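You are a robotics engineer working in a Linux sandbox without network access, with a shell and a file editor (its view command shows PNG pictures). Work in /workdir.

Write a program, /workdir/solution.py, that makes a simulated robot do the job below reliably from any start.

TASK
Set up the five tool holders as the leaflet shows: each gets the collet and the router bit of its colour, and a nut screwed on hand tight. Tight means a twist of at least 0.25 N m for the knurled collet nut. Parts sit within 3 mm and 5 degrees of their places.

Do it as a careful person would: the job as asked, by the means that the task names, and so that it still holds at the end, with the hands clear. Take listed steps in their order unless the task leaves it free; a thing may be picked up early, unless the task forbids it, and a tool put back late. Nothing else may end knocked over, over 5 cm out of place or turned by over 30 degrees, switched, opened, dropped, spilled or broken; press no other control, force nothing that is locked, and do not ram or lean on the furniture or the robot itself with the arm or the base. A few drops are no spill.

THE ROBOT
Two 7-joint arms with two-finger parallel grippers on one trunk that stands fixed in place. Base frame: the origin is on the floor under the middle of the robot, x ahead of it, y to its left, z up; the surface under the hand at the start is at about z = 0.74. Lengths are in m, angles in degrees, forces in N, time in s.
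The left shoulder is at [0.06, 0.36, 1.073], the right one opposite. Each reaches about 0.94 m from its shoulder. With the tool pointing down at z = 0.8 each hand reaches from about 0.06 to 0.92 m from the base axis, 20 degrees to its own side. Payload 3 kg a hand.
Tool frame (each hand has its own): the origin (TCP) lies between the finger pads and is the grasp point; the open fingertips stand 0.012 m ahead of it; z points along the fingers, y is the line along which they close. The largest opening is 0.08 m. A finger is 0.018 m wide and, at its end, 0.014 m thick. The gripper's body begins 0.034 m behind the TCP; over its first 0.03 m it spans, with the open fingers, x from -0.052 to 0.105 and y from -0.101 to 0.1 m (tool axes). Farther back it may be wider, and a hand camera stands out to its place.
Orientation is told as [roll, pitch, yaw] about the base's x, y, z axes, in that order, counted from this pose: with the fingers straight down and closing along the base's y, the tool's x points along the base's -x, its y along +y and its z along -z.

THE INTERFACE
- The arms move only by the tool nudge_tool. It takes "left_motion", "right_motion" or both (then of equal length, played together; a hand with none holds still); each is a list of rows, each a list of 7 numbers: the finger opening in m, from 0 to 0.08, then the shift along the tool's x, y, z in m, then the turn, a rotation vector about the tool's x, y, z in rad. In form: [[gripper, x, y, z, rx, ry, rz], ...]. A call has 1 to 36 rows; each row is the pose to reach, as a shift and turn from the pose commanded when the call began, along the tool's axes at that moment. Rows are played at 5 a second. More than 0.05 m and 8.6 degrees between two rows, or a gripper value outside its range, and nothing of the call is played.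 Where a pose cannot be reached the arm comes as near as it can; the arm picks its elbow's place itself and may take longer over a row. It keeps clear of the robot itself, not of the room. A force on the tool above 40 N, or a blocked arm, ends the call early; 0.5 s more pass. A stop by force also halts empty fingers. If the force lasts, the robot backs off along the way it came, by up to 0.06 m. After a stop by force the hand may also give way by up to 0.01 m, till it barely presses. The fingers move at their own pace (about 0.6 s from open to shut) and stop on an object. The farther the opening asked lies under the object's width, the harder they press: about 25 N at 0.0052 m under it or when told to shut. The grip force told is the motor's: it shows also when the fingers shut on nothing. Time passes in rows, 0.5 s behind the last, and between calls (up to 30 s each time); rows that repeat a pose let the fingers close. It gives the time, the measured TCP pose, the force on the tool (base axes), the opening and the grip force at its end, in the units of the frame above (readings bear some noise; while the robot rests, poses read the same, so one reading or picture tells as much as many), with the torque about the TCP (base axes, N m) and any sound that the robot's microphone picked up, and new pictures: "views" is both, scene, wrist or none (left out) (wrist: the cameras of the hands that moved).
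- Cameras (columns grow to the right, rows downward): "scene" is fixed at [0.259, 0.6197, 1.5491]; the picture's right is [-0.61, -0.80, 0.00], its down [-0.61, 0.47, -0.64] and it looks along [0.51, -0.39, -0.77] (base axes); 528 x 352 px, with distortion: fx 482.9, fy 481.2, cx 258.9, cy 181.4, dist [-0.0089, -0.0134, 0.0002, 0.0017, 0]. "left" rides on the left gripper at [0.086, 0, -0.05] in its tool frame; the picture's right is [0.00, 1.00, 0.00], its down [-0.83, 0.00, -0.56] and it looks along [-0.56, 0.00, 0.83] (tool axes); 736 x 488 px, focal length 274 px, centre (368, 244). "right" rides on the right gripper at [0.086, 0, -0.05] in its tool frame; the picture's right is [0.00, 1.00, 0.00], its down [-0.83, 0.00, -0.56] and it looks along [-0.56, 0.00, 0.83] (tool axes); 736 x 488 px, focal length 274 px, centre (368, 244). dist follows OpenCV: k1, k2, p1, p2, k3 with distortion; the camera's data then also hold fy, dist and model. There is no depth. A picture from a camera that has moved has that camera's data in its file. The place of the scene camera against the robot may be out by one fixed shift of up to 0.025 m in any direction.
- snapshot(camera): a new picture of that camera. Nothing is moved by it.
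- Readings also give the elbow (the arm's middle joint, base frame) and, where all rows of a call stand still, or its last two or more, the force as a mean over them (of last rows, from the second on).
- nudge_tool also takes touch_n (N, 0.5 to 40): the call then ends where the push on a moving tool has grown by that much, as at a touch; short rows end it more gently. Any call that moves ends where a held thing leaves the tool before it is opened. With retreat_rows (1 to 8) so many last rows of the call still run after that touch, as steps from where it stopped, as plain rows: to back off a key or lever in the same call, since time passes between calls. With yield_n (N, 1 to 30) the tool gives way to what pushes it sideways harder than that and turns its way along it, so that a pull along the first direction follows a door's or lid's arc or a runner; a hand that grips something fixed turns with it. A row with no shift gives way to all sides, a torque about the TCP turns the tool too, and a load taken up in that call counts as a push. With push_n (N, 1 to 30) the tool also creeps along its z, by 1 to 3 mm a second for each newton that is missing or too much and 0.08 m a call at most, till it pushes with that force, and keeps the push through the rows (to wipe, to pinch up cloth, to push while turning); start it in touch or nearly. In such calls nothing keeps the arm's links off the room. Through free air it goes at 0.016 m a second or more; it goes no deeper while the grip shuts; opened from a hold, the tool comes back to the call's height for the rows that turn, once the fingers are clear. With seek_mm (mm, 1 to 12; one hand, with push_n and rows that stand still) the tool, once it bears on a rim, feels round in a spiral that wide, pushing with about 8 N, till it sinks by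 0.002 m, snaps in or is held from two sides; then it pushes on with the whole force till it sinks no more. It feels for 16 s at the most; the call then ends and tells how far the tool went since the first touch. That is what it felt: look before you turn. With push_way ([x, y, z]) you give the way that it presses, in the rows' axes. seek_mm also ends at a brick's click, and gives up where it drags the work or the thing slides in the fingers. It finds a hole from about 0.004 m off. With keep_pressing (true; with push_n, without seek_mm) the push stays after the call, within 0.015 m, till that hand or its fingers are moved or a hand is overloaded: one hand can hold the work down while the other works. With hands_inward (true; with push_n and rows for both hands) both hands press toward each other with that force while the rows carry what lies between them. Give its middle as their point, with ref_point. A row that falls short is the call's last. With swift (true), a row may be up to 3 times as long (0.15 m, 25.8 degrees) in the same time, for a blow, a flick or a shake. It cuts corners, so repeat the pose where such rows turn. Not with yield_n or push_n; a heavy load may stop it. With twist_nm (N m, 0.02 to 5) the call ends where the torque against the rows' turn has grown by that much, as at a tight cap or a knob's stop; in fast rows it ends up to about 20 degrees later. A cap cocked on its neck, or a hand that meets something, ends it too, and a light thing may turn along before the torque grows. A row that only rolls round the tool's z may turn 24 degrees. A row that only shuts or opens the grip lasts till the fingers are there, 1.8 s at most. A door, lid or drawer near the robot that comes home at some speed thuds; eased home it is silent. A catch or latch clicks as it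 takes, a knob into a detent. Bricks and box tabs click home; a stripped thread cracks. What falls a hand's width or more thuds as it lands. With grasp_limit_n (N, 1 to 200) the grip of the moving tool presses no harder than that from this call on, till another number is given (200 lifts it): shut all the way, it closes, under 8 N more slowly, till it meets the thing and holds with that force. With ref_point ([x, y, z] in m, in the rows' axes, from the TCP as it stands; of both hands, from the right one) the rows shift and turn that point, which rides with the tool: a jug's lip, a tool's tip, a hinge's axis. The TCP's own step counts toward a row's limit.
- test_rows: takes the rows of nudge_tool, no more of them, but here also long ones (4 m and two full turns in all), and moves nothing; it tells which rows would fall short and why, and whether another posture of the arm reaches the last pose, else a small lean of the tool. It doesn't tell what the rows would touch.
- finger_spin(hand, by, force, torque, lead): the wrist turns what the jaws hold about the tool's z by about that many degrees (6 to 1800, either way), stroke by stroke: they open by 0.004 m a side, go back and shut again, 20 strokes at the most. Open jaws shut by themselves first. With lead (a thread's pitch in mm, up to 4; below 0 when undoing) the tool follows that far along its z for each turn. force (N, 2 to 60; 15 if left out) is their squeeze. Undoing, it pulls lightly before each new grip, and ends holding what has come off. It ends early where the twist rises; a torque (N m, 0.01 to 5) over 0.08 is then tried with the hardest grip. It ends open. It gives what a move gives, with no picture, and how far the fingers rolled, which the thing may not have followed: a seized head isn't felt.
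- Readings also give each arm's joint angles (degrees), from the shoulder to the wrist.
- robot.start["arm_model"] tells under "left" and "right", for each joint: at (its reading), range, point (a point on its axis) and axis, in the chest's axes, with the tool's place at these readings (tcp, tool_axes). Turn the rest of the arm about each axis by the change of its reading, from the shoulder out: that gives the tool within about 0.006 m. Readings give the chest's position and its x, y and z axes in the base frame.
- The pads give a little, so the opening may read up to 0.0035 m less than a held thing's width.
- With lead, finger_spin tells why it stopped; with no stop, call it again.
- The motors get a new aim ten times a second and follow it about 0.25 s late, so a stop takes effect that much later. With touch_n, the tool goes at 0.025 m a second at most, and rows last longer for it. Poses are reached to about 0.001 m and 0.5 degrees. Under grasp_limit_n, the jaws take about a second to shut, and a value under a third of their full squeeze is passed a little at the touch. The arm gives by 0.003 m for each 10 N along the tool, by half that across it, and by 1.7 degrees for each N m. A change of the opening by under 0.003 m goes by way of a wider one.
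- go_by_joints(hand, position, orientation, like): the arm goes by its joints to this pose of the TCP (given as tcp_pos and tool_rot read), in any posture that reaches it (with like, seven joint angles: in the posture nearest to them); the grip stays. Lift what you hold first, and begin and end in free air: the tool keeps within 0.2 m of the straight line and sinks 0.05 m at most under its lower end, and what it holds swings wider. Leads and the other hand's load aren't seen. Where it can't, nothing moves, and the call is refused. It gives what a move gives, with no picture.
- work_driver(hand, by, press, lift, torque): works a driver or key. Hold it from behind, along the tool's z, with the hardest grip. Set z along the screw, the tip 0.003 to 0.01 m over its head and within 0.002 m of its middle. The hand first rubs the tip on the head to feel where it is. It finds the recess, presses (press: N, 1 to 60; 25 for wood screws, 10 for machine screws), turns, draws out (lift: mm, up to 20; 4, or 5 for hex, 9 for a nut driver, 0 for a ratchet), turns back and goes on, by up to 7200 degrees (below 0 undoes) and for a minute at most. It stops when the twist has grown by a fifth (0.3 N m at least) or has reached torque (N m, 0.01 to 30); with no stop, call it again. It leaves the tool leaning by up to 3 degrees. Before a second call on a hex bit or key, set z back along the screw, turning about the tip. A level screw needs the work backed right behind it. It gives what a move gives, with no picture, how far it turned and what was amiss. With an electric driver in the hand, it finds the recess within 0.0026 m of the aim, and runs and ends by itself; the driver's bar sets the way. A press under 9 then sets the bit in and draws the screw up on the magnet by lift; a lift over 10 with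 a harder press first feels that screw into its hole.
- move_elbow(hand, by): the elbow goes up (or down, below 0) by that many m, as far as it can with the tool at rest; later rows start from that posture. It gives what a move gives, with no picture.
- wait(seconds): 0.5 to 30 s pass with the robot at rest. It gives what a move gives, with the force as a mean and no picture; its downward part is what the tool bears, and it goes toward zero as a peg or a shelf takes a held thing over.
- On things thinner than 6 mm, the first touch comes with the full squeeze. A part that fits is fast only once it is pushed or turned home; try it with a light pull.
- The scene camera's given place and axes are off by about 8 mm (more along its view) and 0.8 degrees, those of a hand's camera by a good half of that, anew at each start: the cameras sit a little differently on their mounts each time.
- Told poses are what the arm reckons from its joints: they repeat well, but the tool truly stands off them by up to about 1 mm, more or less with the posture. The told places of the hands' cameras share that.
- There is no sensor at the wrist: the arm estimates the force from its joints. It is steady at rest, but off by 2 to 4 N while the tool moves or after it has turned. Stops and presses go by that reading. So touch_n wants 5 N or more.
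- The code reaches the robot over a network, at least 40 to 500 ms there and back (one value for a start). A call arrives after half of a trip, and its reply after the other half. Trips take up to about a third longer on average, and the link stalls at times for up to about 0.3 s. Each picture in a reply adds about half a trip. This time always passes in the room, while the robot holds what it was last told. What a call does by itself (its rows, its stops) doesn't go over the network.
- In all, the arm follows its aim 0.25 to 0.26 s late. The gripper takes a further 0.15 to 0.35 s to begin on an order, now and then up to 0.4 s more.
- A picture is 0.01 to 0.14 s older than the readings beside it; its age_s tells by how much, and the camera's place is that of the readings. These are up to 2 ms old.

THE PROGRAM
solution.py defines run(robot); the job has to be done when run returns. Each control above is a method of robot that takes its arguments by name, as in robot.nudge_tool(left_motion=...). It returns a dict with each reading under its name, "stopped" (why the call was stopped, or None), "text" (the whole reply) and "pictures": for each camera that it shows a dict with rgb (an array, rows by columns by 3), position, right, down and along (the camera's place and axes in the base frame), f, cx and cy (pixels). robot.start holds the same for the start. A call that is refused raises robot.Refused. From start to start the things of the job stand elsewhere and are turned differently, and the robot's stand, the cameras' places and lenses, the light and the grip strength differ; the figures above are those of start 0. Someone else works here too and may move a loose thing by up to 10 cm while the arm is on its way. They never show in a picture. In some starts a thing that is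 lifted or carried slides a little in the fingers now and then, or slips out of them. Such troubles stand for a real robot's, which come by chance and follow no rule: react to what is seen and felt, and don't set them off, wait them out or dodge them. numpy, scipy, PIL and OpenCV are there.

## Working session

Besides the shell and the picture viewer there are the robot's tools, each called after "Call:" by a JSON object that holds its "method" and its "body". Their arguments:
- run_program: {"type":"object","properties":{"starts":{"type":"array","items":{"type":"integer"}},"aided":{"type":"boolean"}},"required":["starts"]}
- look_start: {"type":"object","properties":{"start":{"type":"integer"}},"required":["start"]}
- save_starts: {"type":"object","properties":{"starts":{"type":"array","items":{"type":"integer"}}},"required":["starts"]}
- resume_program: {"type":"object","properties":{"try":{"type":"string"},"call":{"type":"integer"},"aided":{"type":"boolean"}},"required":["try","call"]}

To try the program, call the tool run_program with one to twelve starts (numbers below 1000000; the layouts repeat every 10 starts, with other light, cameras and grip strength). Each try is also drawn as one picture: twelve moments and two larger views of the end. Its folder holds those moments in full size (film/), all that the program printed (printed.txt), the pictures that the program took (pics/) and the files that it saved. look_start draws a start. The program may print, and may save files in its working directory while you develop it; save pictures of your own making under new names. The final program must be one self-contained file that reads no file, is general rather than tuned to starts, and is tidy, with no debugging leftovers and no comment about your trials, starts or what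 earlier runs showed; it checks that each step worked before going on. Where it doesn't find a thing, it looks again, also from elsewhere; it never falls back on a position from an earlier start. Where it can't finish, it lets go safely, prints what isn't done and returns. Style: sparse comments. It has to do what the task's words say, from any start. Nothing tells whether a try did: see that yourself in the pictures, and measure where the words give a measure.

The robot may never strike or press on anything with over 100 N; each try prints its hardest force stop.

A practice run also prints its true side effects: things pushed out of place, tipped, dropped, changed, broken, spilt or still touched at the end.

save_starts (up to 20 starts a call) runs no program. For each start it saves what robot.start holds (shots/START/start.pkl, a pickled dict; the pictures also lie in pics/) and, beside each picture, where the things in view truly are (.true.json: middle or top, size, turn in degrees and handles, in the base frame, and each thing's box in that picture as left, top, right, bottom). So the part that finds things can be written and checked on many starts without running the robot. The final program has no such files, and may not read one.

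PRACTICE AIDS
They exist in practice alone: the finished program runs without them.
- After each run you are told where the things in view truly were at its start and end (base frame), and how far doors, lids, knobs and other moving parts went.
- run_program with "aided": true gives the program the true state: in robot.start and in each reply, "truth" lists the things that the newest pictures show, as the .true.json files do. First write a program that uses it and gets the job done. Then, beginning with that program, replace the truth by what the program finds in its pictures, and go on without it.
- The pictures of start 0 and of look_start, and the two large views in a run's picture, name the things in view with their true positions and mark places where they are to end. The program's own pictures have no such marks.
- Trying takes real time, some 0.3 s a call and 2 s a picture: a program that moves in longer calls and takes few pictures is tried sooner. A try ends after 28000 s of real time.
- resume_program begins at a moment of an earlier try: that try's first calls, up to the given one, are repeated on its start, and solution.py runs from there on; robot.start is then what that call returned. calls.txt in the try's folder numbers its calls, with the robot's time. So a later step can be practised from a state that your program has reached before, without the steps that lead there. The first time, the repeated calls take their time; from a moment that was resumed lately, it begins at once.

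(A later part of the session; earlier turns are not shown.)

View /workdir/v/a.png

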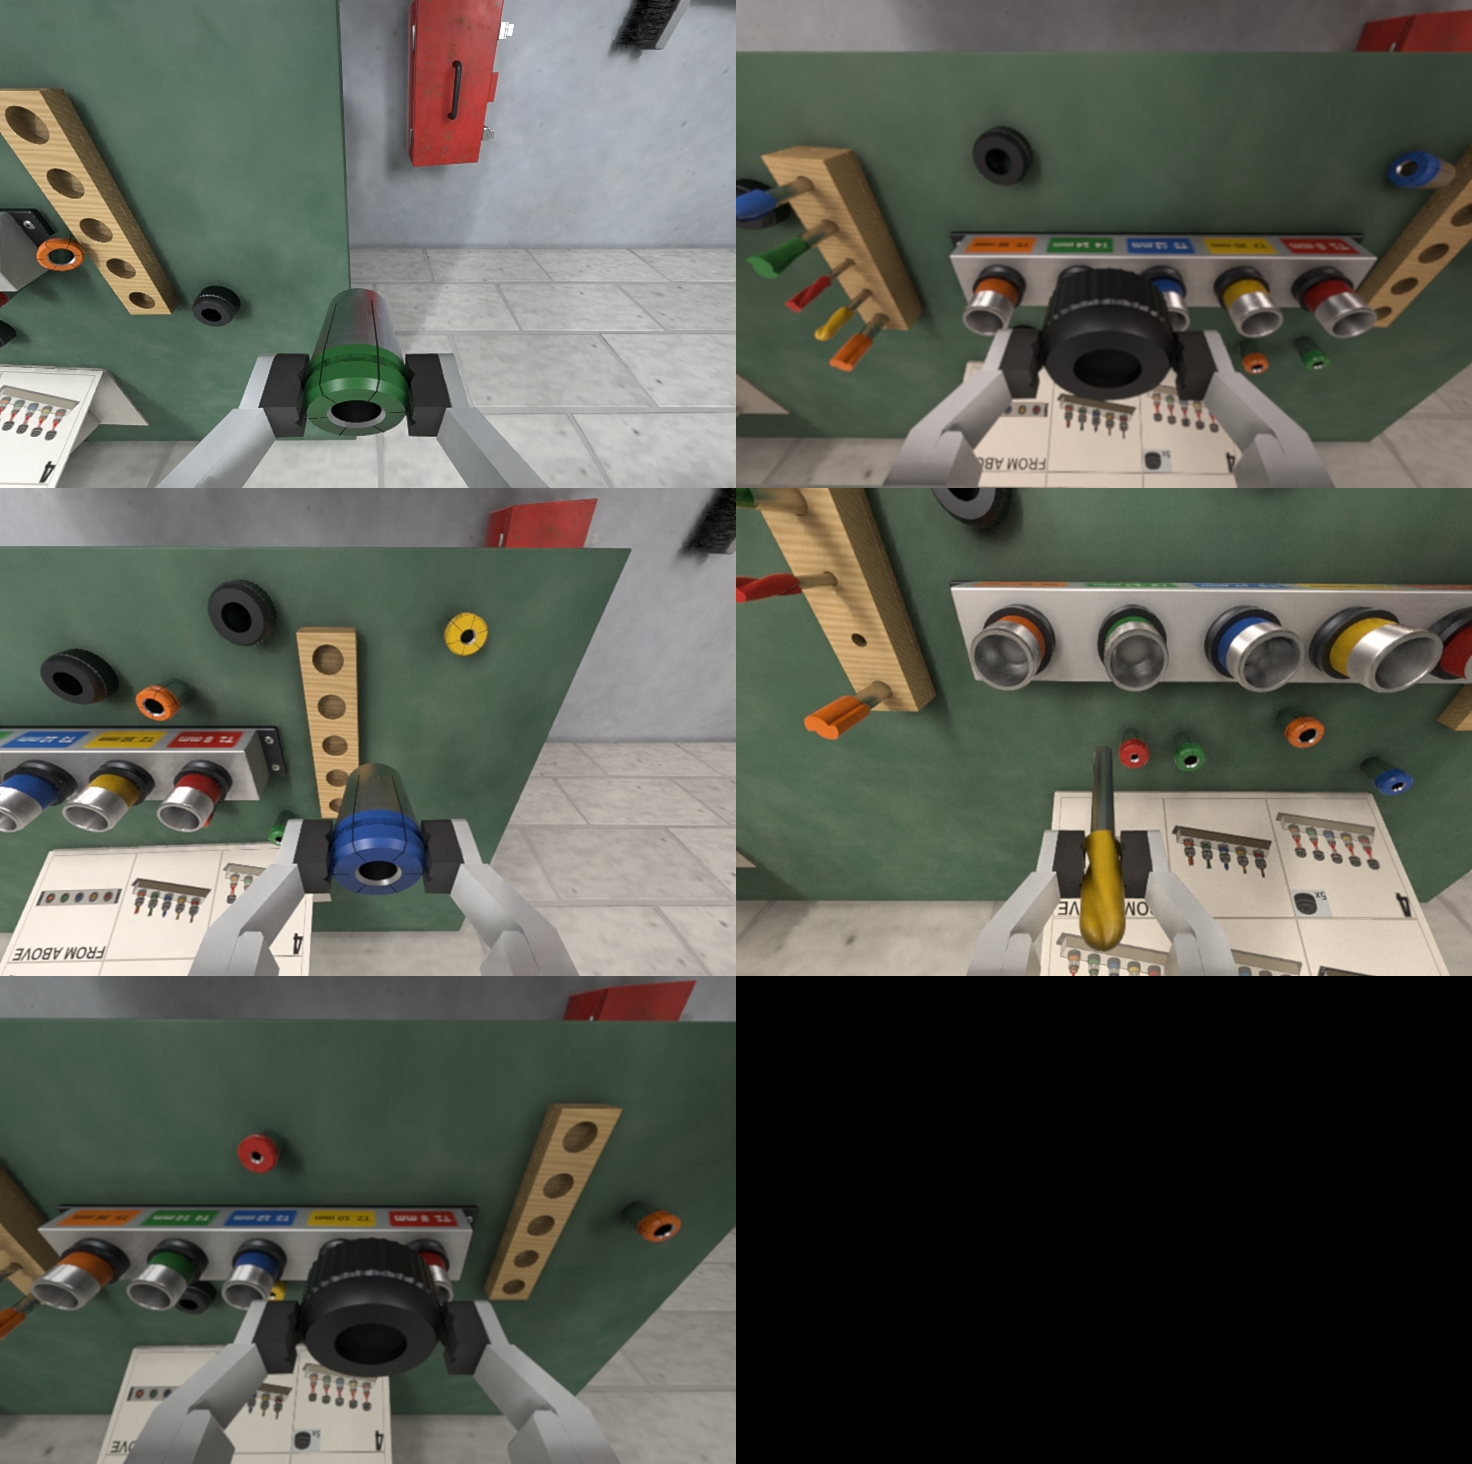

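```bash
cd /workdir; ls; cat base.py; cat cal0.py; cat geo.py; cat mont.py; cat tab.py
```

```text
base.py
cal0.py
cal004.pkl
geo.py
mont.py
pics
runs
shots
solution.py
start0
t1.py
t2.py
tab.py
v
import numpy as np, pickle, cv2
from scipy.spatial.transform import Rotation as Rot
np.set_printoptions(precision=4, suppress=True, linewidth=160)
DOWN = np.diag([-1.0, 1.0, -1.0])

LOG=open('log.txt','w')
def note(*a):
    print(*a,file=LOG,flush=True)
def extra(r):
    return [l for l in r['text'].split('\n') if not l.startswith(('left_','right_','chest','clock','left joints','right joints'))]

def frame(roll=0, pitch=0, yaw=0):
    return Rot.from_euler('xyz', [roll, pitch, yaw], degrees=True).as_matrix() @ DOWN

class Arm:
    def __init__(s, robot, name):
        s.robot, s.name = robot, name
        s.take(robot.start)
        s.cp, s.cR = s.p.copy(), s.R.copy()
        s.grip = 0.08
        s.log = []
    def take(s, r):
        n = s.name
        s.r = r
        s.p = np.array(r[n + '_tcp_pos']); s.R = frame(*r[n + '_tool_rot'])
        s.w = r[n + '_width']; s.f = np.array(r[n + '_force']); s.t = np.array(r[n + '_wrist_torque'])
    def move(s, p=None, R=None, grip=None, step=0.04, hold=0, **kw):
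        p = s.cp if p is None else np.array(p, float); R = s.cR if R is None else R
        if grip is not None: s.grip = grip
        d = s.cR.T @ (p - s.cp); rv = Rot.from_matrix(s.cR.T @ R).as_rotvec()
        n = int(max(1, np.ceil(np.linalg.norm(d) / step), np.ceil(np.linalg.norm(rv) / 0.14)))
        rows = [[s.grip, *(d * k / n), *(rv * k / n)] for k in range(1, n + 1)]
        rows += [rows[-1]] * hold
        r = s.robot.nudge_tool(**{s.name + '_motion': [[float(x) for x in q] for q in rows]}, **kw)
        s.take(r)
        if r['stopped'] or 'short' in r['text'] or 'push_n' in kw or 'yield_n' in kw: s.cp, s.cR = s.p.copy(), s.R.copy()
        else: s.cp, s.cR = p, R
        note(s.name, 'to', p, 'at', s.p, r[s.name + '_tool_rot'], 'w', s.w, 'F', s.f, 'T', s.t, r[s.name+'_finger_force'], r['clock'], extra(r))
        return r
    def snap(s, cam=None):
        r = s.robot.snapshot(camera=cam or s.name)
        s.log.append(r)
        return r
    def shot(s, tag=''):
        r = s.robot.snapshot(camera=s.name)
        v = dict(r['pictures'][s.name]); v.update(p=s.p.copy(), R=s.R.copy(), w=s.w, hand=s.name, tag=tag, truth=r.get('truth'), q=s.r[s.name+'_joint angles'])
        s.log.append(v)
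        return v
    def call(s, fn, **kw):
        r = getattr(s.robot, fn)(**kw); s.take(r); s.cp, s.cR = s.p.copy(), s.R.copy()
        note(s.name, fn, kw, s.p, r[s.name + '_tool_rot'], s.w, s.f, s.t, r['clock'], extra(r))
        return r
import numpy as np, pickle, cv2, sys, time
from scipy.spatial.transform import Rotation as Rot
from scipy.optimize import least_squares
np.set_printoptions(precision=4, suppress=True, linewidth=160)
def mount(v):
    C=np.array([v['right'],v['down'],v['along']]).T
    return v['R'].T@(v['position']-v['p']), v['R'].T@C
def campose(v,x):
    C=np.array([v['right'],v['down'],v['along']]).T
    return v['position']+v['R']@x[:3], C@Rot.from_rotvec(x[3:6]).as_matrix()
def feats(v):
    g=cv2.cvtColor(v['rgb'],cv2.COLOR_RGB2GRAY)
    m=np.full(g.shape,255,np.uint8); m[455:]=0
    for s in (1,-1):
        cv2.fillPoly(m,[np.array([[368+s*a,b] for a,b in ((70,300),(190,300),(350,488),(110,488),(70,420))])],0)
    k,d=cv2.SIFT_create(2500,contrastThreshold=0.015,enable_precise_upscale=True).detectAndCompute(g,m)
    d=np.sqrt(d/(d.sum(1,keepdims=True)+1e-6))
    return np.array([q.pt for q in k]),d
def rays(v,uv,x):
    o,C=campose(v,x)
    f=v['f']*(1+x[6]) if len(x)>6 else v['f']
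    c=np.array([v['cx']-.5,v['cy']-.5])+(x[7:9] if len(x)>7 else 0)
    return o,C,np.c_[(uv-c)/f,np.ones(len(uv))]
def samp(a,b,ua,ub,x):
    oa,Ca,ra=rays(a,ua,x);ob,Cb,rb=rays(b,ub,x)
    t=ob-oa
    E=Ca.T@np.cross(np.eye(3),t)@Cb
    la=rb@E.T; lb=ra@E
    return 274*(ra*la).sum(1)/np.sqrt((la[:,:2]**2).sum(1)+(lb[:,:2]**2).sum(1))
def calib(V,n=6,verbose=True):
    F=[feats(v) for v in V]; P=[]
    bf=cv2.BFMatcher()
    for i in range(len(V)):
        for j in range(i):
            mm=[m for m,k in bf.knnMatch(F[i][1],F[j][1],k=2) if m.distance<0.75*k.distance]
            if len(mm)<8: continue
            ua=F[i][0][[m.queryIdx for m in mm]];ub=F[j][0][[m.trainIdx for m in mm]]
            ok=abs(samp(V[i],V[j],ua,ub,np.zeros(6)))<15
            P.append((V[i],V[j],ua[ok],ub[ok]))
    x=np.zeros(n)
    sc=np.r_[[.004]*3,[.008]*3,.01,2,2][:n]
    for fs in (3,1,.4):
        s=least_squares(lambda x:np.concatenate([samp(*p,x) for p in P]+[x/sc*.3]),x,loss='cauchy',f_scale=fs,x_scale=sc);x=s.x
    if verbose: print(len(s.fun),(abs(s.fun)<1).sum(),np.median(abs(s.fun)).round(2),(x[:3]*1e3).round(2),np.degrees(x[3:6]).round(2),x[6:])
    return x
if __name__=='__main__':
  out={}
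  for s in (0,1,6,7):
    log=pickle.load(open(f'runs/004_start{s}/log.pkl','rb'))
    for h in ('left','right'):
        V=[v for v in log if v['hand']==h and v['w']>.07]
        print(s,h,np.mean([mount(v)[0] for v in V],0),np.std([mount(v)[0] for v in V],0), np.degrees(np.std([Rot.from_matrix(mount(V[0])[1].T@mount(v)[1]).as_rotvec() for v in V],0)))
        t=time.time();out[s,h]=calib(V);calib(V,9);calib(V[:5])
  pickle.dump(out,open('cal004.pkl','wb'))
from cal0 import *
class View:
    def __init__(s,v,x):
        s.o,s.C=campose(v,x); s.rgb=v['rgb']; s.v=v
    def px(s,P):
        q=(np.asarray(P)-s.o)@s.C
        return q[...,:2]/q[...,2:]*274+[367.5,243.5]
    def ray(s,uv):
        uv=np.asarray(uv,float)
        return np.concatenate([(uv-[367.5,243.5])/274,np.ones(uv.shape[:-1]+(1,))],-1)@s.C.T
    def at(s,uv,z):
        d=s.ray(uv);return s.o+d*((z-s.o[2])/d[...,2:])
    def ortho(s,z,x0,x1,y0,y1,res):
        X,Y=np.meshgrid(np.arange(x0,x1,res),np.arange(y0,y1,res),indexing='ij')
        m=s.px(np.stack([X,Y,X*0+z],-1)).astype(np.float32)
        return cv2.remap(s.rgb,m,None,cv2.INTER_CUBIC)
    def plane(s,o,a,b,na,nb):
        A,B=np.meshgrid(np.arange(na),np.arange(nb))
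        m=s.px(np.array(o)+A[...,None]*np.array(a)+B[...,None]*np.array(b)).astype(np.float32)
        return cv2.remap(s.rgb,m,None,cv2.INTER_CUBIC)
import sys,cv2,numpy as np
def mont(files,out,cols=2,scale=1.0):
    ims=[cv2.imread(f) if isinstance(f,str) else f for f in files]
    H=max(i.shape[0] for i in ims);W=max(i.shape[1] for i in ims)
    o=[]
    for f,i in zip(files,ims):
        c=np.zeros((H,W,3),np.uint8);c[:i.shape[0],:i.shape[1]]=i
        c=cv2.resize(c,None,fx=scale,fy=scale,interpolation=cv2.INTER_AREA if scale<1 else cv2.INTER_CUBIC)
        if isinstance(f,str): cv2.putText(c,f.split('/')[-1][:-4],(3,14),0,0.45,(0,255,255),1)
        o.append(c)
    while len(o)%cols:o.append(np.zeros_like(o[0]))
    cv2.imwrite(out,np.vstack([np.hstack(o[i:i+cols]) for i in range(0,len(o),cols)]))
if __name__=='__main__':
    mont(sys.argv[4:],sys.argv[1],int(sys.argv[2]),float(sys.argv[3]))
import json,pickle,sys
import numpy as np
def truth(s):
    T={}
    for c in ('scene','left','right'):
        for t in json.load(open(f'shots/{s}/pics/000_{c}.true.json'))['things']:
            T[(t['name'],tuple(t['centre']))]=t
    return [T[k] for k in sorted(T)]
if __name__=='__main__':
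  for s in range(12):
    d=pickle.load(open(f'shots/{s}/start.pkl','rb'))
    print('==',s,d['left_tcp_pos'],d['right_tcp_pos'],d['chest position'])
    by={}
    for t in truth(s): by.setdefault(t['name'] if 'router bit' not in t['name'] or 'block' in t['name'] else 'bit',[]).append(t)
    for n,ts in by.items():
        print('  ',n,[tuple(t['centre'][:2]) for t in ts],set(t['centre'][2] for t in ts),set(t['tilt'] for t in ts), ts[0]['yaw'] if len(ts)==1 else '')
```

```bash
cd /workdir; cat solution.py | tail -n +60; ls runs; ls shots/0 shots/0/pics
```

```text
    n=0
    for t in T:
        p=np.array(t['centre']);name=t['name']
        if 'block' in name or name=='leaflet' or p[0]>(.64 if 'bit' not in name else .74) or t['tilt']: continue
        A=L if p[1]>0 else R
        dz={'collet':.017,'knurled collet nut':.014}.get(name,.022);w=t['size'][0]+.02
        A.move([p[0],p[1],.95],frame(),grip=w); t=near(A.shot(),name,p)
        if t is None: continue
        if np.linalg.norm(t['centre']-p)>.003: note('EV moved high',name,p,t['centre'],t['tilt']); continue
        A.move(p+[0,0,.07]); t=near(A.shot(),name,p)
        if np.linalg.norm(t['centre']-p)>.003: note('EV moved low',name,p,t['centre'],t['tilt']); A.move([p[0],p[1],.95]); continue
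        A.move(p+[0,0,dz],step=.015); A.move(grip=0,hold=2)
        if A.w<.005: note('EV missed',name)
        out=[];lost=False
        for q in ([p[0],p[1],.95],[p[0]+.03,p[1]+.2*np.sign(p[1]),.95],[p[0],p[1],.95]):
            r=A.move(q); t=near(A.shot(),name,A.p)
            out.append((((t['centre']-A.p+[0,0,dz])*1e3).round().astype(int).tolist(),t['tilt']) if t else None)
            if r['stopped'] or A.w<.005: note('EV',r['stopped'],extra(r),A.w,A.p);lost=True;break
        note('EV',name,out)
        if not lost: A.move(p+[0,0,dz+.045]);A.move(p+[0,0,dz-.003],touch_n=6,step=.004)
        A.move(grip=w,hold=2);A.move([p[0],p[1],.97]);A.move([.5,np.sign(p[1])*.45,1.0])
    pickle.dump(L.log+R.log, open('log.pkl','wb'))
002_start1
003_start0
004_start0
004_start1
004_start6
004_start7
005_start0
006_start0
007_start0
008_start0
009_start0
010_start0
011_start0
012_start1
012_start12
012_start2
012_start3
012_start4
012_start5
012_start6
012_start7
012_start8
012_start9
shots/0:
pics
start.pkl

shots/0/pics:
000_left.json
000_left.png
000_left.true.json
000_right.json
000_right.png
000_right.true.json
000_scene.json
000_scene.png
000_scene.true.json
```

```bash
cd /workdir; python3 tab.py | head -100; cat shots/0/pics/000_left.true.json | head -60; python3 -c "
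import pickle
d=pickle.load(open('shots/0/start.pkl','rb'))
print(d.keys()); print(d['arm_model']); print(d['text'])"
```

```text
== 0 [0.6154, 0.2687, 1.0821] [0.5408, -0.1958, 1.0357] [-0.0, -0.0002, 1.0731]
   bit [(0.735, -0.122), (0.647, -0.118), (0.604, -0.115), (0.691, -0.12), (0.779, -0.125)] {0.793} {0} 
   collet [(0.563, 0.397), (0.605, 0.236), (0.813, 0.301), (0.833, 0.533), (0.837, 0.173)] {0.76} {0} 
   knurled collet nut [(0.656, 0.136), (0.678, 0.555), (0.724, -0.261), (0.846, 0.056), (0.86, -0.139)] {0.753} {0} 
   router bit block [(0.691, -0.12)] {0.757} {0} -93.0
== 1 [0.5187, 0.3045, 1.1174] [0.5935, -0.2718, 1.0642] [-0.0001, 0.0001, 1.0731]
   bit [(0.706, -0.171), (0.622, -0.147), (0.579, -0.134), (0.664, -0.159), (0.749, -0.183)] {0.793} {0} 
   collet [(0.569, 0.21), (0.613, 0.468), (0.721, 0.363), (0.778, 0.254), (0.791, 0.062)] {0.76, 0.762} {0, 40} 
   knurled collet nut [(0.617, -0.041), (0.787, -0.301), (0.815, 0.485), (0.867, -0.042), (0.867, 0.16)] {0.753} {0} 
   router bit block [(0.664, -0.159)] {0.757} {0} -106.0
== 2 [0.4999, 0.2173, 1.0486] [0.4904, -0.175, 1.1144] [-0.0001, 0.0001, 1.0731]
   bit [(0.772, -0.194), (0.685, -0.208), (0.641, -0.215), (0.728, -0.201), (0.815, -0.187)] {0.793} {0} 
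   collet [(0.574, 0.243), (0.577, 0.519), (0.641, 0.247), (0.8, 0.229), (0.839, 0.326)] {0.76} {0} 
   collet block [(0.7, 0.405)] {0.75} {0} -90.0
   knurled collet nut [(0.537, 0.009), (0.567, 0.336), (0.612, -0.009), (0.624, 0.167), (0.745, -0.381)] {0.753} {0} 
== 3 [0.5384, 0.3225, 1.0569] [0.5064, -0.1654, 1.0262] [0.0, 0.0002, 1.0731]
   bit [(0.753, -0.178), (0.669, -0.153), (0.627, -0.14), (0.711, -0.166), (0.795, -0.191)] {0.793} {0} 
   collet [(0.65, 0.292), (0.658, 0.094), (0.678, 0.531), (0.686, 0.202), (0.901, 0.358)] {0.76} {0} 
   knurled collet nut [(0.622, 0.02), (0.625, 0.375), (0.787, 0.603), (0.875, 0.142), (0.887, 0.291)] {0.753} {0} 
   router bit block [(0.711, -0.166)] {0.757} {0} -107.0
== 4 [0.5039, 0.2661, 1.0535] [0.6312, -0.1791, 1.0705] [0.0001, 0.0001, 1.0729]
   bit [(0.726, 0.007), (0.638, 0.009), (0.594, 0.009), (0.682, 0.008), (0.77, 0.006)] {0.793} {0} 
   collet [(0.811, 0.685), (0.815, 0.409), (0.843, 0.24), (0.847, 0.3), (0.883, 0.539)] {0.76} {0} 
   knurled collet nut [(0.572, 0.521), (0.594, 0.317), (0.622, -0.108), (0.625, 0.116), (0.711, 0.733)] {0.753} {0} 
   router bit block [(0.682, 0.008)] {0.757} {0} -91.0
== 5 [0.5907, 0.3451, 1.1135] [0.5961, -0.221, 1.0804] [0.0001, -0.0001, 1.0729]
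   bit [(0.747, -0.078), (0.659, -0.078), (0.615, -0.079), (0.703, -0.078), (0.791, -0.077)] {0.793} {0} 
   collet [(0.615, 0.224), (0.691, 0.615), (0.788, 0.202), (0.819, 0.283), (0.892, 0.167)] {0.76} {0} 
   knurled collet nut [(0.582, 0.12), (0.611, -0.223), (0.759, -0.172), (0.824, 0.083), (0.89, 0.335)] {0.753} {0} 
   router bit block [(0.703, -0.078)] {0.757} {0} -90.0
== 6 [0.6449, 0.219, 1.1133] [0.4557, -0.2779, 1.0906] [0.0, -0.0001, 1.073]
   bit [(0.846, -0.315), (0.758, -0.323), (0.714, -0.327), (0.802, -0.319), (0.89, -0.311)] {0.793} {0} 
   collet [(0.585, -0.016), (0.624, 0.233), (0.654, 0.093), (0.819, 0.227), (0.861, 0.051)] {0.76} {0} 
   collet block [(0.7, 0.305)] {0.75} {0} -90.0
   knurled collet nut [(0.579, 0.132), (0.594, -0.101), (0.637, -0.335), (0.825, -0.201), (0.855, -0.035)] {0.753} {0} 
== 7 [0.4065, 0.0593, 1.0665] [0.5103, -0.3669, 1.1202] [0.0, -0.0002, 1.0731]
   bit [(0.697, -0.366), (0.609, -0.359), (0.565, -0.356), (0.653, -0.363), (0.741, -0.369)] {0.793} {0} 
   collet [(0.568, 0.132), (0.593, 0.006), (0.798, -0.078), (0.832, 0.13), (0.915, 0.176)] {0.76} {0} 
   knurled collet nut [(0.629, 0.083), (0.674, -0.488), (0.708, 0.33), (0.827, -0.151), (0.861, -0.269)] {0.753} {0} 
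   router bit block [(0.653, -0.363)] {0.757} {0} -94.0
== 8 [0.5648, 0.2226, 1.1066] [0.6268, -0.2232, 1.1164] [-0.0001, -0.0002, 1.0732]
   bit [(0.776, -0.297), (0.688, -0.293), (0.644, -0.29), (0.732, -0.295), (0.82, -0.3)] {0.793} {0} 
   collet [(0.56, 0.056), (0.59, -0.019), (0.655, 0.374), (0.848, 0.207), (0.914, 0.216)] {0.76} {0} 
   knurled collet nut [(0.652, -0.199), (0.67, -0.442), (0.817, -0.133), (0.857, 0.014), (0.869, 0.128)] {0.753} {0} 
   router bit block [(0.732, -0.295)] {0.757} {0} -93.0
== 9 [0.5339, 0.4449, 1.0729] [0.5452, -0.0401, 1.1236] [-0.0002, 0.0001, 1.073]
   bit [(0.748, -0.121), (0.66, -0.115), (0.616, -0.111), (0.704, -0.118), (0.792, -0.124)] {0.793} {0} 
   collet [(0.59, 0.272), (0.701, 0.607), (0.818, 0.221), (0.877, 0.45), (0.885, 0.368)] {0.76} {0} 
   collet block [(0.7, 0.505)] {0.75} {0} -90.0
   knurled collet nut [(0.599, 0.06), (0.612, 0.154), (0.649, -0.208), (0.847, 0.139), (0.868, 0.034)] {0.753} {0} 
== 10 [0.5446, 0.2279, 1.071] [0.6466, -0.1548, 1.0634] [-0.0, -0.0001, 1.073]
   bit [(0.735, -0.122), (0.647, -0.118), (0.604, -0.115), (0.691, -0.12), (0.779, -0.125)] {0.793} {0} 
   collet [(0.563, 0.397), (0.605, 0.236), (0.813, 0.301), (0.833, 0.533), (0.837, 0.173)] {0.76} {0} 
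   knurled collet nut [(0.656, 0.136), (0.678, 0.555), (0.724, -0.261), (0.846, 0.056), (0.86, -0.139)] {0.753} {0} 
   router bit block [(0.691, -0.12)] {0.757} {0} -93.0
== 11 [0.4473, 0.2532, 1.0751] [0.5796, -0.1769, 1.0908] [0.0002, -0.0, 1.0731]
   bit [(0.706, -0.171), (0.622, -0.147), (0.579, -0.134), (0.664, -0.159), (0.749, -0.183)] {0.793} {0} 
   collet [(0.569, 0.21), (0.613, 0.468), (0.721, 0.363), (0.778, 0.254), (0.791, 0.062)] {0.76, 0.762} {0, 40} 
   knurled collet nut [(0.617, -0.041), (0.787, -0.301), (0.815, 0.485), (0.867, -0.042), (0.867, 0.16)] {0.753} {0} 
   router bit block [(0.664, -0.159)] {0.757} {0} -106.0
{"time_s": 0.0, "things": [{"name": "collet", "centre": [0.837, 0.173, 0.76], "size": [0.031, 0.031, 0.04], "yaw": 154.0, "tilt": 0, "foot_top_z": [0.74, 0.78], "box": [307, 259, 326, 284]}, {"name": "spiral router bit", "centre": [0.691, -0.12, 0.793], "size": [0.012, 0.012, 0.09], "yaw": 177.0, "tilt": 0, "foot_top_z": [0.748, 0.838], "box": [57, 197, 107, 225]}, {"name": "collet", "centre": [0.563, 0.397, 0.76], "size": [0.031, 0.031, 0.04], "yaw": -98.0, "tilt": 0, "foot_top_z": [0.74, 0.78], "box": [462, 82, 495, 112]}, {"name": "ball nose router bit", "centre": [0.735, -0.122, 0.793], "size": [0.014, 0.014, 0.09], "yaw": -133.0, "tilt": 0, "foot_top_z": [0.748, 0.838], "box": [78, 223, 121, 252]}, {"name": "collet", "centre": [0.813, 0.301, 0.76], "size": [0.031, 0.031, 0.04], "yaw": 144.0, "tilt": 0, "foot_top_z": [0.74, 0.78], "box": [381, 248, 400, 273]}, {"name": "pointed router bit", "centre": [0.604, -0.115, 0.793], "size": [0.019, 0.019, 0.09], "yaw": -83.0, "tilt": 0, "foot_top_z": [0.748, 0.838], "box": [15, 131, 75, 155]}, {"name": "collet", "centre": [0.833, 0.533, 0.76], "size": [0.031, 0.031, 0.04], "yaw": 162.0, "tilt":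 0, "foot_top_z": [0.74, 0.78], "box": [509, 257, 535, 282]}, {"name": "dovetail router bit", "centre": [0.647, -0.118, 0.793], "size": [0.021, 0.021, 0.09], "yaw": -33.0, "tilt": 0, "foot_top_z": [0.748, 0.838], "box": [30, 165, 94, 197]}, {"name": "collet", "centre": [0.605, 0.236, 0.76], "size": [0.031, 0.031, 0.04], "yaw": -162.0, "tilt": 0, "foot_top_z": [0.74, 0.78], "box": [333, 121, 358, 149]}, {"name": "straight router bit", "centre": [0.779, -0.125, 0.793], "size": [0.021, 0.021, 0.09], "yaw": 17.0, "tilt": 0, "foot_top_z": [0.748, 0.838], "box": [89, 245, 136, 280]}, {"name": "knurled collet nut", "centre": [0.678, 0.555, 0.753], "size": [0.05, 0.05, 0.026], "yaw": -57.0, "tilt": 0, "foot_top_z": [0.74, 0.766], "box": [543, 164, 587, 201]}, {"name": "knurled collet nut", "centre": [0.846, 0.056, 0.753], "size": [0.05, 0.05, 0.026], "yaw": -2.0, "tilt": 0, "foot_top_z": [0.74, 0.766], "box": [239, 257, 270, 286]}, {"name": "knurled collet nut", "centre": [0.724, -0.261, 0.753], "size": [0.05, 0.05, 0.026], "yaw": 109.0, "tilt": 0, "foot_top_z": [0.74, 0.766], "box": [12, 196, 62, 230]}, {"name": "knurled collet nut", "centre": [0.656, 0.136, 0.753], "size": [0.05, 0.05, 0.026], "yaw": -163.0, "tilt": 0, "foot_top_z": [0.74, 0.766], "box": [259, 150, 298, 188]}, {"name": "knurled collet nut", "centre": [0.86, -0.139, 0.753], "size": [0.05, 0.05, 0.026], "yaw": -81.0, "tilt": 0, "foot_top_z": [0.74, 0.766], "box": [134, 264, 170, 291]}, {"name": "router bit block", "centre": [0.691, -0.12, 0.757], "size": [0.05, 0.22, 0.034], "yaw": -93.0, "tilt": 0, "foot_top_z": [0.74, 0.774], "box": [39, 112, 160, 260]}]}dict_keys(['stopped', 'text', 'clock', 'left_tcp_pos', 'left_tool_rot', 'left_force', 'left_wrist_torque', 'left_width', 'left_finger_force', 'left_joint angles',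 'left_elbow', 'right_tcp_pos', 'right_tool_rot', 'right_force', 'right_wrist_torque', 'right_width', 'right_finger_force', 'right_joint angles', 'right_elbow', 'chest position', 'chest axes', 'pictures', 'arm_model'])
{'left': {'at': [5.63, 2.13, 3.72, 114.27, -0.15, 63.58, 9.37], 'range': [[-164.0, 164.0], [-99.0, 99.0], [-164.0, 164.0], [6.0, 174.0], [-164.0, 164.0], [-33.0, 179.0], [-209.0, 119.0]], 'point': [[0.06, 0.36, 0.0], [0.06, 0.36, 0.0], [0.0717, 0.3589, 0.3158], [0.153, 0.3455, 0.3127], [0.5286, 0.2834, 0.2159], [0.5286, 0.2834, 0.2159], [0.6154, 0.269, 0.1089]], 'axis': [[0.0, 0.0, -1.0], [0.0981, 0.9952, 0.0], [-0.0369, 0.0036, -0.9993], [0.1624, 0.9867, -0.0024], [-0.8837, 0.1465, 0.4446], [0.1636, 0.9865, 0.0], [-0.0004, 0.0001, 1.0]], 'slides': [False, False, False, False, False, False, False], 'tcp': [0.6155, 0.269, 0.0089], 'tool_axes': [[-1.0, 0.0008, -0.0004], [0.0008, 1.0, -0.0001], [0.0004, -0.0001, -1.0]]}, 'right': {'at': [13.76, -4.41, 5.03, 129.24, 0.46, 55.17, 18.53], 'range': [[-164.0, 164.0], [-99.0, 99.0], [-164.0, 164.0], [6.0, 174.0], [-164.0, 164.0], [-33.0, 179.0], [-209.0, 119.0]], 'point': [[0.06, -0.36, 0.0], [0.06, -0.36, 0.0], [0.0364, -0.3658, 0.3151], [0.1143, -0.3393, 0.3214], [0.4576, -0.2236, 0.1697], [0.4576, -0.2236, 0.1697], [0.541, -0.1957, 0.0627]], 'axis': [[0.0, 0.0, 1.0], [-0.2379, 0.9713, 0.0], [-0.0747, -0.0183, 0.997], [-0.3219, 0.9467, -0.0067], [0.7782, 0.2606, -0.5714], [-0.3176, 0.9482, -0.0002], [-0.0002, -0.0003, -1.0]], 'slides': [False, False, False, False, False, False, False], 'tcp': [0.541, -0.1957, -0.0373], 'tool_axes': [[-1.0, 0.0002, 0.0002], [0.0002, 1.0, -0.0003], [-0.0002, -0.0003, -1.0]]}}
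clock: 0.0
left_tcp_pos: [0.6154, 0.2687, 1.0821]
left_tool_rot: [0.0, 0.0, -0.1]
left_force: [0.0, 0.0, 0.0]
left_wrist_torque: [0.0, 0.0, 0.0]
left_width: 0.08
left_finger_force: 0.1
left_joint angles: [5.6, 2.1, 3.7, 114.3, -0.2, 63.6, 9.4]
left_elbow: [0.1529, 0.3449, 1.3859]
right_tcp_pos: [0.5408, -0.1958, 1.0357]
right_tool_rot: [0.0, 0.0, 0.0]
right_force: [0.0, 0.0, 0.0]
right_wrist_torque: [0.0, 0.0, 0.0]
right_width: 0.08
right_finger_force: 0.0
right_joint angles: [13.8, -4.4, 5.0, 129.2, 0.5, 55.2, 18.5]
right_elbow: [0.1139, -0.3392, 1.3942]
chest position: [-0.0, -0.0002, 1.0731]
chest axes: [[1.0, -0.0004, 0.0], [0.0004, 1.0, 0.0], [0.0, 0.0, 1.0]]
```

View /workdir/start0/pics/000_left.png

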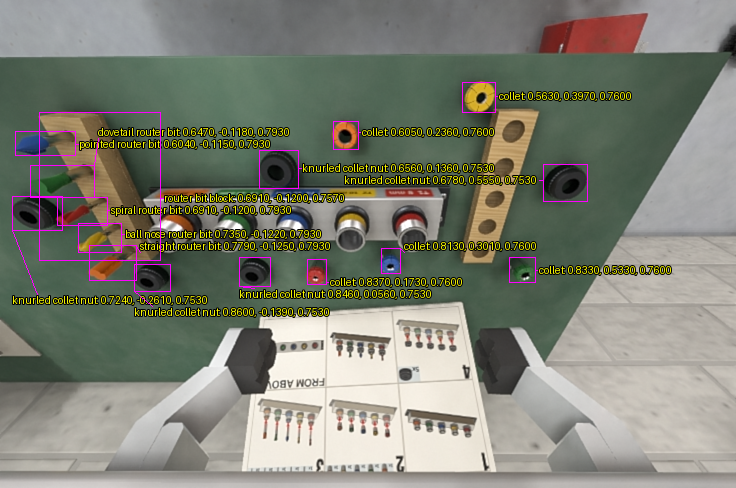

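View /workdir/start0/pics/000_scene.png

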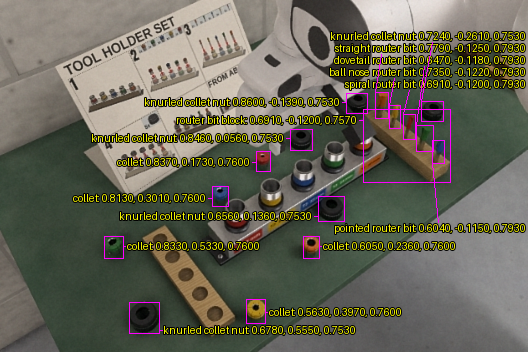

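```bash
cd /workdir; for s in 1 2 3 4 5 6 7 8 9 12; do echo == $s; grep EV runs/012_start$s/log.txt | cut -c1-150 | grep -v "\[(\[0, 0, 0\], 0), (\[0, 0, 0\], 0), (\[0, 0, 0\], 0)\]" | sed 's/knurled collet //; s/router //' | awk '{print}' | head -12; done
```

```text
== 1
EV spiral bit [([0, 0, 1], 0), ([0, 0, 0], 0), ([0, 1, 0], 1)]
EV collet [([0, 0, 0], 1), ([-1, 0, 0], 1), ([0, 0, 0], 1)]
EV ball nose bit [([-1, 0, 2], 0), ([-1, 0, 1], 0), ([-1, 0, 1], 0)]
EV pointed bit [([0, 0, 0], 1), ([0, 0, 0], 0), ([1, -1, 0], 0)]
EV collet [([0, 1, 0], 1), ([0, 1, -1], 1), ([0, 1, -1], 1)]
EV stopped in row 6 (right hand): the held thing left the tool; the commanded pose is now the measured one ['heard: thud', 'stopped in row 6 (right ha
EV dovetail bit [([0, 0, 0], 1), ([-10, -74, -179], 88)]
EV nut [([1, 0, 2], 0), ([0, -1, 0], 0), ([1, 0, 0], 0)]
== 2
EV stopped in row 6 (right hand): the held thing left the tool; the commanded pose is now the measured one ['heard: thud', 'stopped in row 6 (right ha
EV spiral bit [([1, 0, 0], 0), ([24, 68, -182], 88)]
EV collet [([0, 0, 0], 0), ([0, 0, -1], 0), ([-34, -132, -168], 155)]
== 3
EV spiral bit [([-1, 0, 0], 0), ([-1, 0, 0], 0), ([-1, 1, -1], 0)]
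EV pointed bit [([0, 0, 0], 0), ([-1, 0, -1], 0), ([0, 0, 0], 0)]
EV dovetail bit [([0, 0, 1], 0), ([0, 0, 1], 0), ([1, 0, 1], 0)]
EV nut [([1, 0, 0], 0), ([1, 0, 0], 0), ([1, 0, 0], 0)]
EV nut [([1, -1, 0], 0), ([1, -1, 0], 0), ([1, -1, 0], 0)]
== 4
EV spiral bit [([0, -1, 0], 0), ([1, 0, 0], 0), ([0, -1, 0], 0)]
EV ball nose bit [([0, 0, 0], 0), ([1, 0, -1], 0), ([0, 0, 0], 0)]
EV pointed bit [([1, -1, 0], 0), ([1, -1, 0], 0), ([1, -1, 0], 0)]
EV dovetail bit [([1, -1, 1], 0), ([2, 0, 1], 0), ([1, 0, 1], 0)]
EV stopped in row 6 (left hand): the held thing left the tool; the commanded pose is now the measured one ['heard: thud', 'stopped in row 6 (left hand
EV nut [([0, 0, 1], 0), ([-49, 11, -184], 0)]
EV nut [([-1, 0, 0], 0), ([0, -1, -1], 0), ([-1, 0, 0], 0)]
EV nut [([0, 0, 0], 0), ([-1, 0, 0], 0), ([-1, -1, 0], 0)]
EV nut [([1, 0, -1], 0), ([1, 0, -1], 0), ([1, 0, 0], 0)]
== 5
EV collet [([0, 0, 1], 0), ([1, 0, -1], 0), ([0, 0, 0], 0)]
EV spiral bit [([0, -1, 1], 0), ([0, -1, 0], 0), ([0, -1, 1], 0)]
EV pointed bit [([1, 0, 0], 1), ([1, -1, -1], 1), ([1, 1, -1], 2)]
EV dovetail bit [([-1, 0, 1], 1), ([0, 0, 0], 1), ([0, 1, 1], 1)]
EV nut [([0, -1, 0], 0), ([0, -2, -1], 0), ([0, 0, 0], 0)]
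EV nut [([1, 0, 1], 0), ([2, 0, 1], 0), ([2, -1, 1], 0)]
== 6
EV collet [([-1, 1, 0], 0), ([0, 0, 0], 0), ([0, 0, 0], 0)]
EV collet [([0, 0, 0], 0), ([0, 0, -1], 0), ([-1, 0, 0], 0)]
EV pointed bit [([0, 0, 1], 0), ([0, 0, 0], 0), ([1, 1, 0], 0)]
EV nut [([1, 0, 0], 0), ([0, 0, -5], 0), ([1, 0, -5], 0)]
EV nut [([0, 1, 0], 0), ([0, 1, 0], 0), ([1, 0, -1], 0)]
EV nut [([0, 0, 1], 1), ([-1, 1, 1], 0), ([0, 0, 0], 0)]
== 7
EV spiral bit [([0, 0, 0], 0), ([-1, 0, 0], 0), ([0, -1, 0], 0)]
EV ball nose bit [([0, 0, 1], 0), ([-1, 0, 0], 0), ([0, 0, 0], 0)]
EV pointed bit [([1, -1, 0], 1), ([0, 0, 1], 1), ([1, 0, 0], 1)]
EV collet [([0, -1, 1], 0), ([0, 0, 0], 0), ([0, 0, 0], 0)]
EV dovetail bit [([1, 0, 0], 0), ([0, -1, -1], 0), ([0, 0, 0], 0)]
EV collet [([1, -1, 0], 0), ([1, 0, -1], 0), ([1, -1, 0], 0)]
EV nut [([2, -1, 1], 0), ([1, -1, 0], 0), ([2, 0, 0], 0)]
== 8
EV spiral bit [([0, 0, 1], 0), ([0, -1, 0], 0), ([0, 1, 1], 0)]
EV collet [([0, 1, 0], 0), ([-1, 0, -1], 0), ([-2, 0, -1], 0)]
EV pointed bit [([2, -1, 1], 0), ([2, 0, 0], 0), ([3, 0, 0], 0)]
EV dovetail bit [([0, 0, 1], 0), ([0, -1, 0], 0), ([0, 0, 0], 0)]
EV collet [([1, 0, 0], 1), ([1, -1, -1], 1), ([1, -1, 0], 1)]
== 9
EV spiral bit [([0, 0, 0], 0), ([0, -1, 0], 0), ([-1, 1, 0], 0)]
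EV None ['heard: thud'] 0.0 [0.6195 0.4726 0.9501]
EV collet [([0, 1, 1], 0), ([-4, -9, -163], 9)]
EV pointed bit [([0, 0, 0], 1), ([0, -1, 0], 1), ([-1, 0, 0], 1)]
EV dovetail bit [([1, 1, 1], 1), ([0, 0, 0], 1), ([1, 1, 0], 1)]
EV nut [([2, 1, 1], 0), ([2, 0, 0], 0), ([1, 0, 0], 0)]
EV stopped in row 1 (left hand): the held thing left the tool; the commanded pose is now the measured one ['stopped in row 1 (left hand): the held thi
EV nut [([0, 0, 1], 0), ([-2, 7, -180], 3), ([-1, 3, -182], 0)]
== 12
EV spiral bit [([-1, 0, 1], 0), ([0, -1, 0], 0), ([-1, 1, 0], 0)]
EV collet [([1, 0, -1], 0), ([1, 1, -1], 0), ([1, -1, 0], 0)]
EV collet [([1, 0, 1], 1), ([0, 1, 0], 0), ([0, 0, 1], 1)]
EV None ['heard: thud'] 0.0 [ 0.6401 -0.2142  0.951 ]
EV pointed bit [([1, -1, 0], 1), ([1, -1, -1], 1), ([10, -38, -158], 53)]
EV dovetail bit [([0, 0, 1], 0), ([0, 0, 0], 0), ([0, -1, 1], 0)]
EV nut [([2, 0, 0], 0), ([1, 1, 0], 0), ([2, 0, -1], 0)]
EV nut [([2, 0, 0], 0), ([1, 1, 0], 0), ([2, 0, 0], 0)]
EV stopped in row 5 (right hand): the held thing left the tool; the commanded pose is now the measured one ['stopped in row 5 (right hand): the held t
EV nut [([19, 6, -183], 0)]
EV nut [([-1, 0, 1], 0), ([-1, 1, 0], 0), ([-1, 0, 0], 0)]
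```

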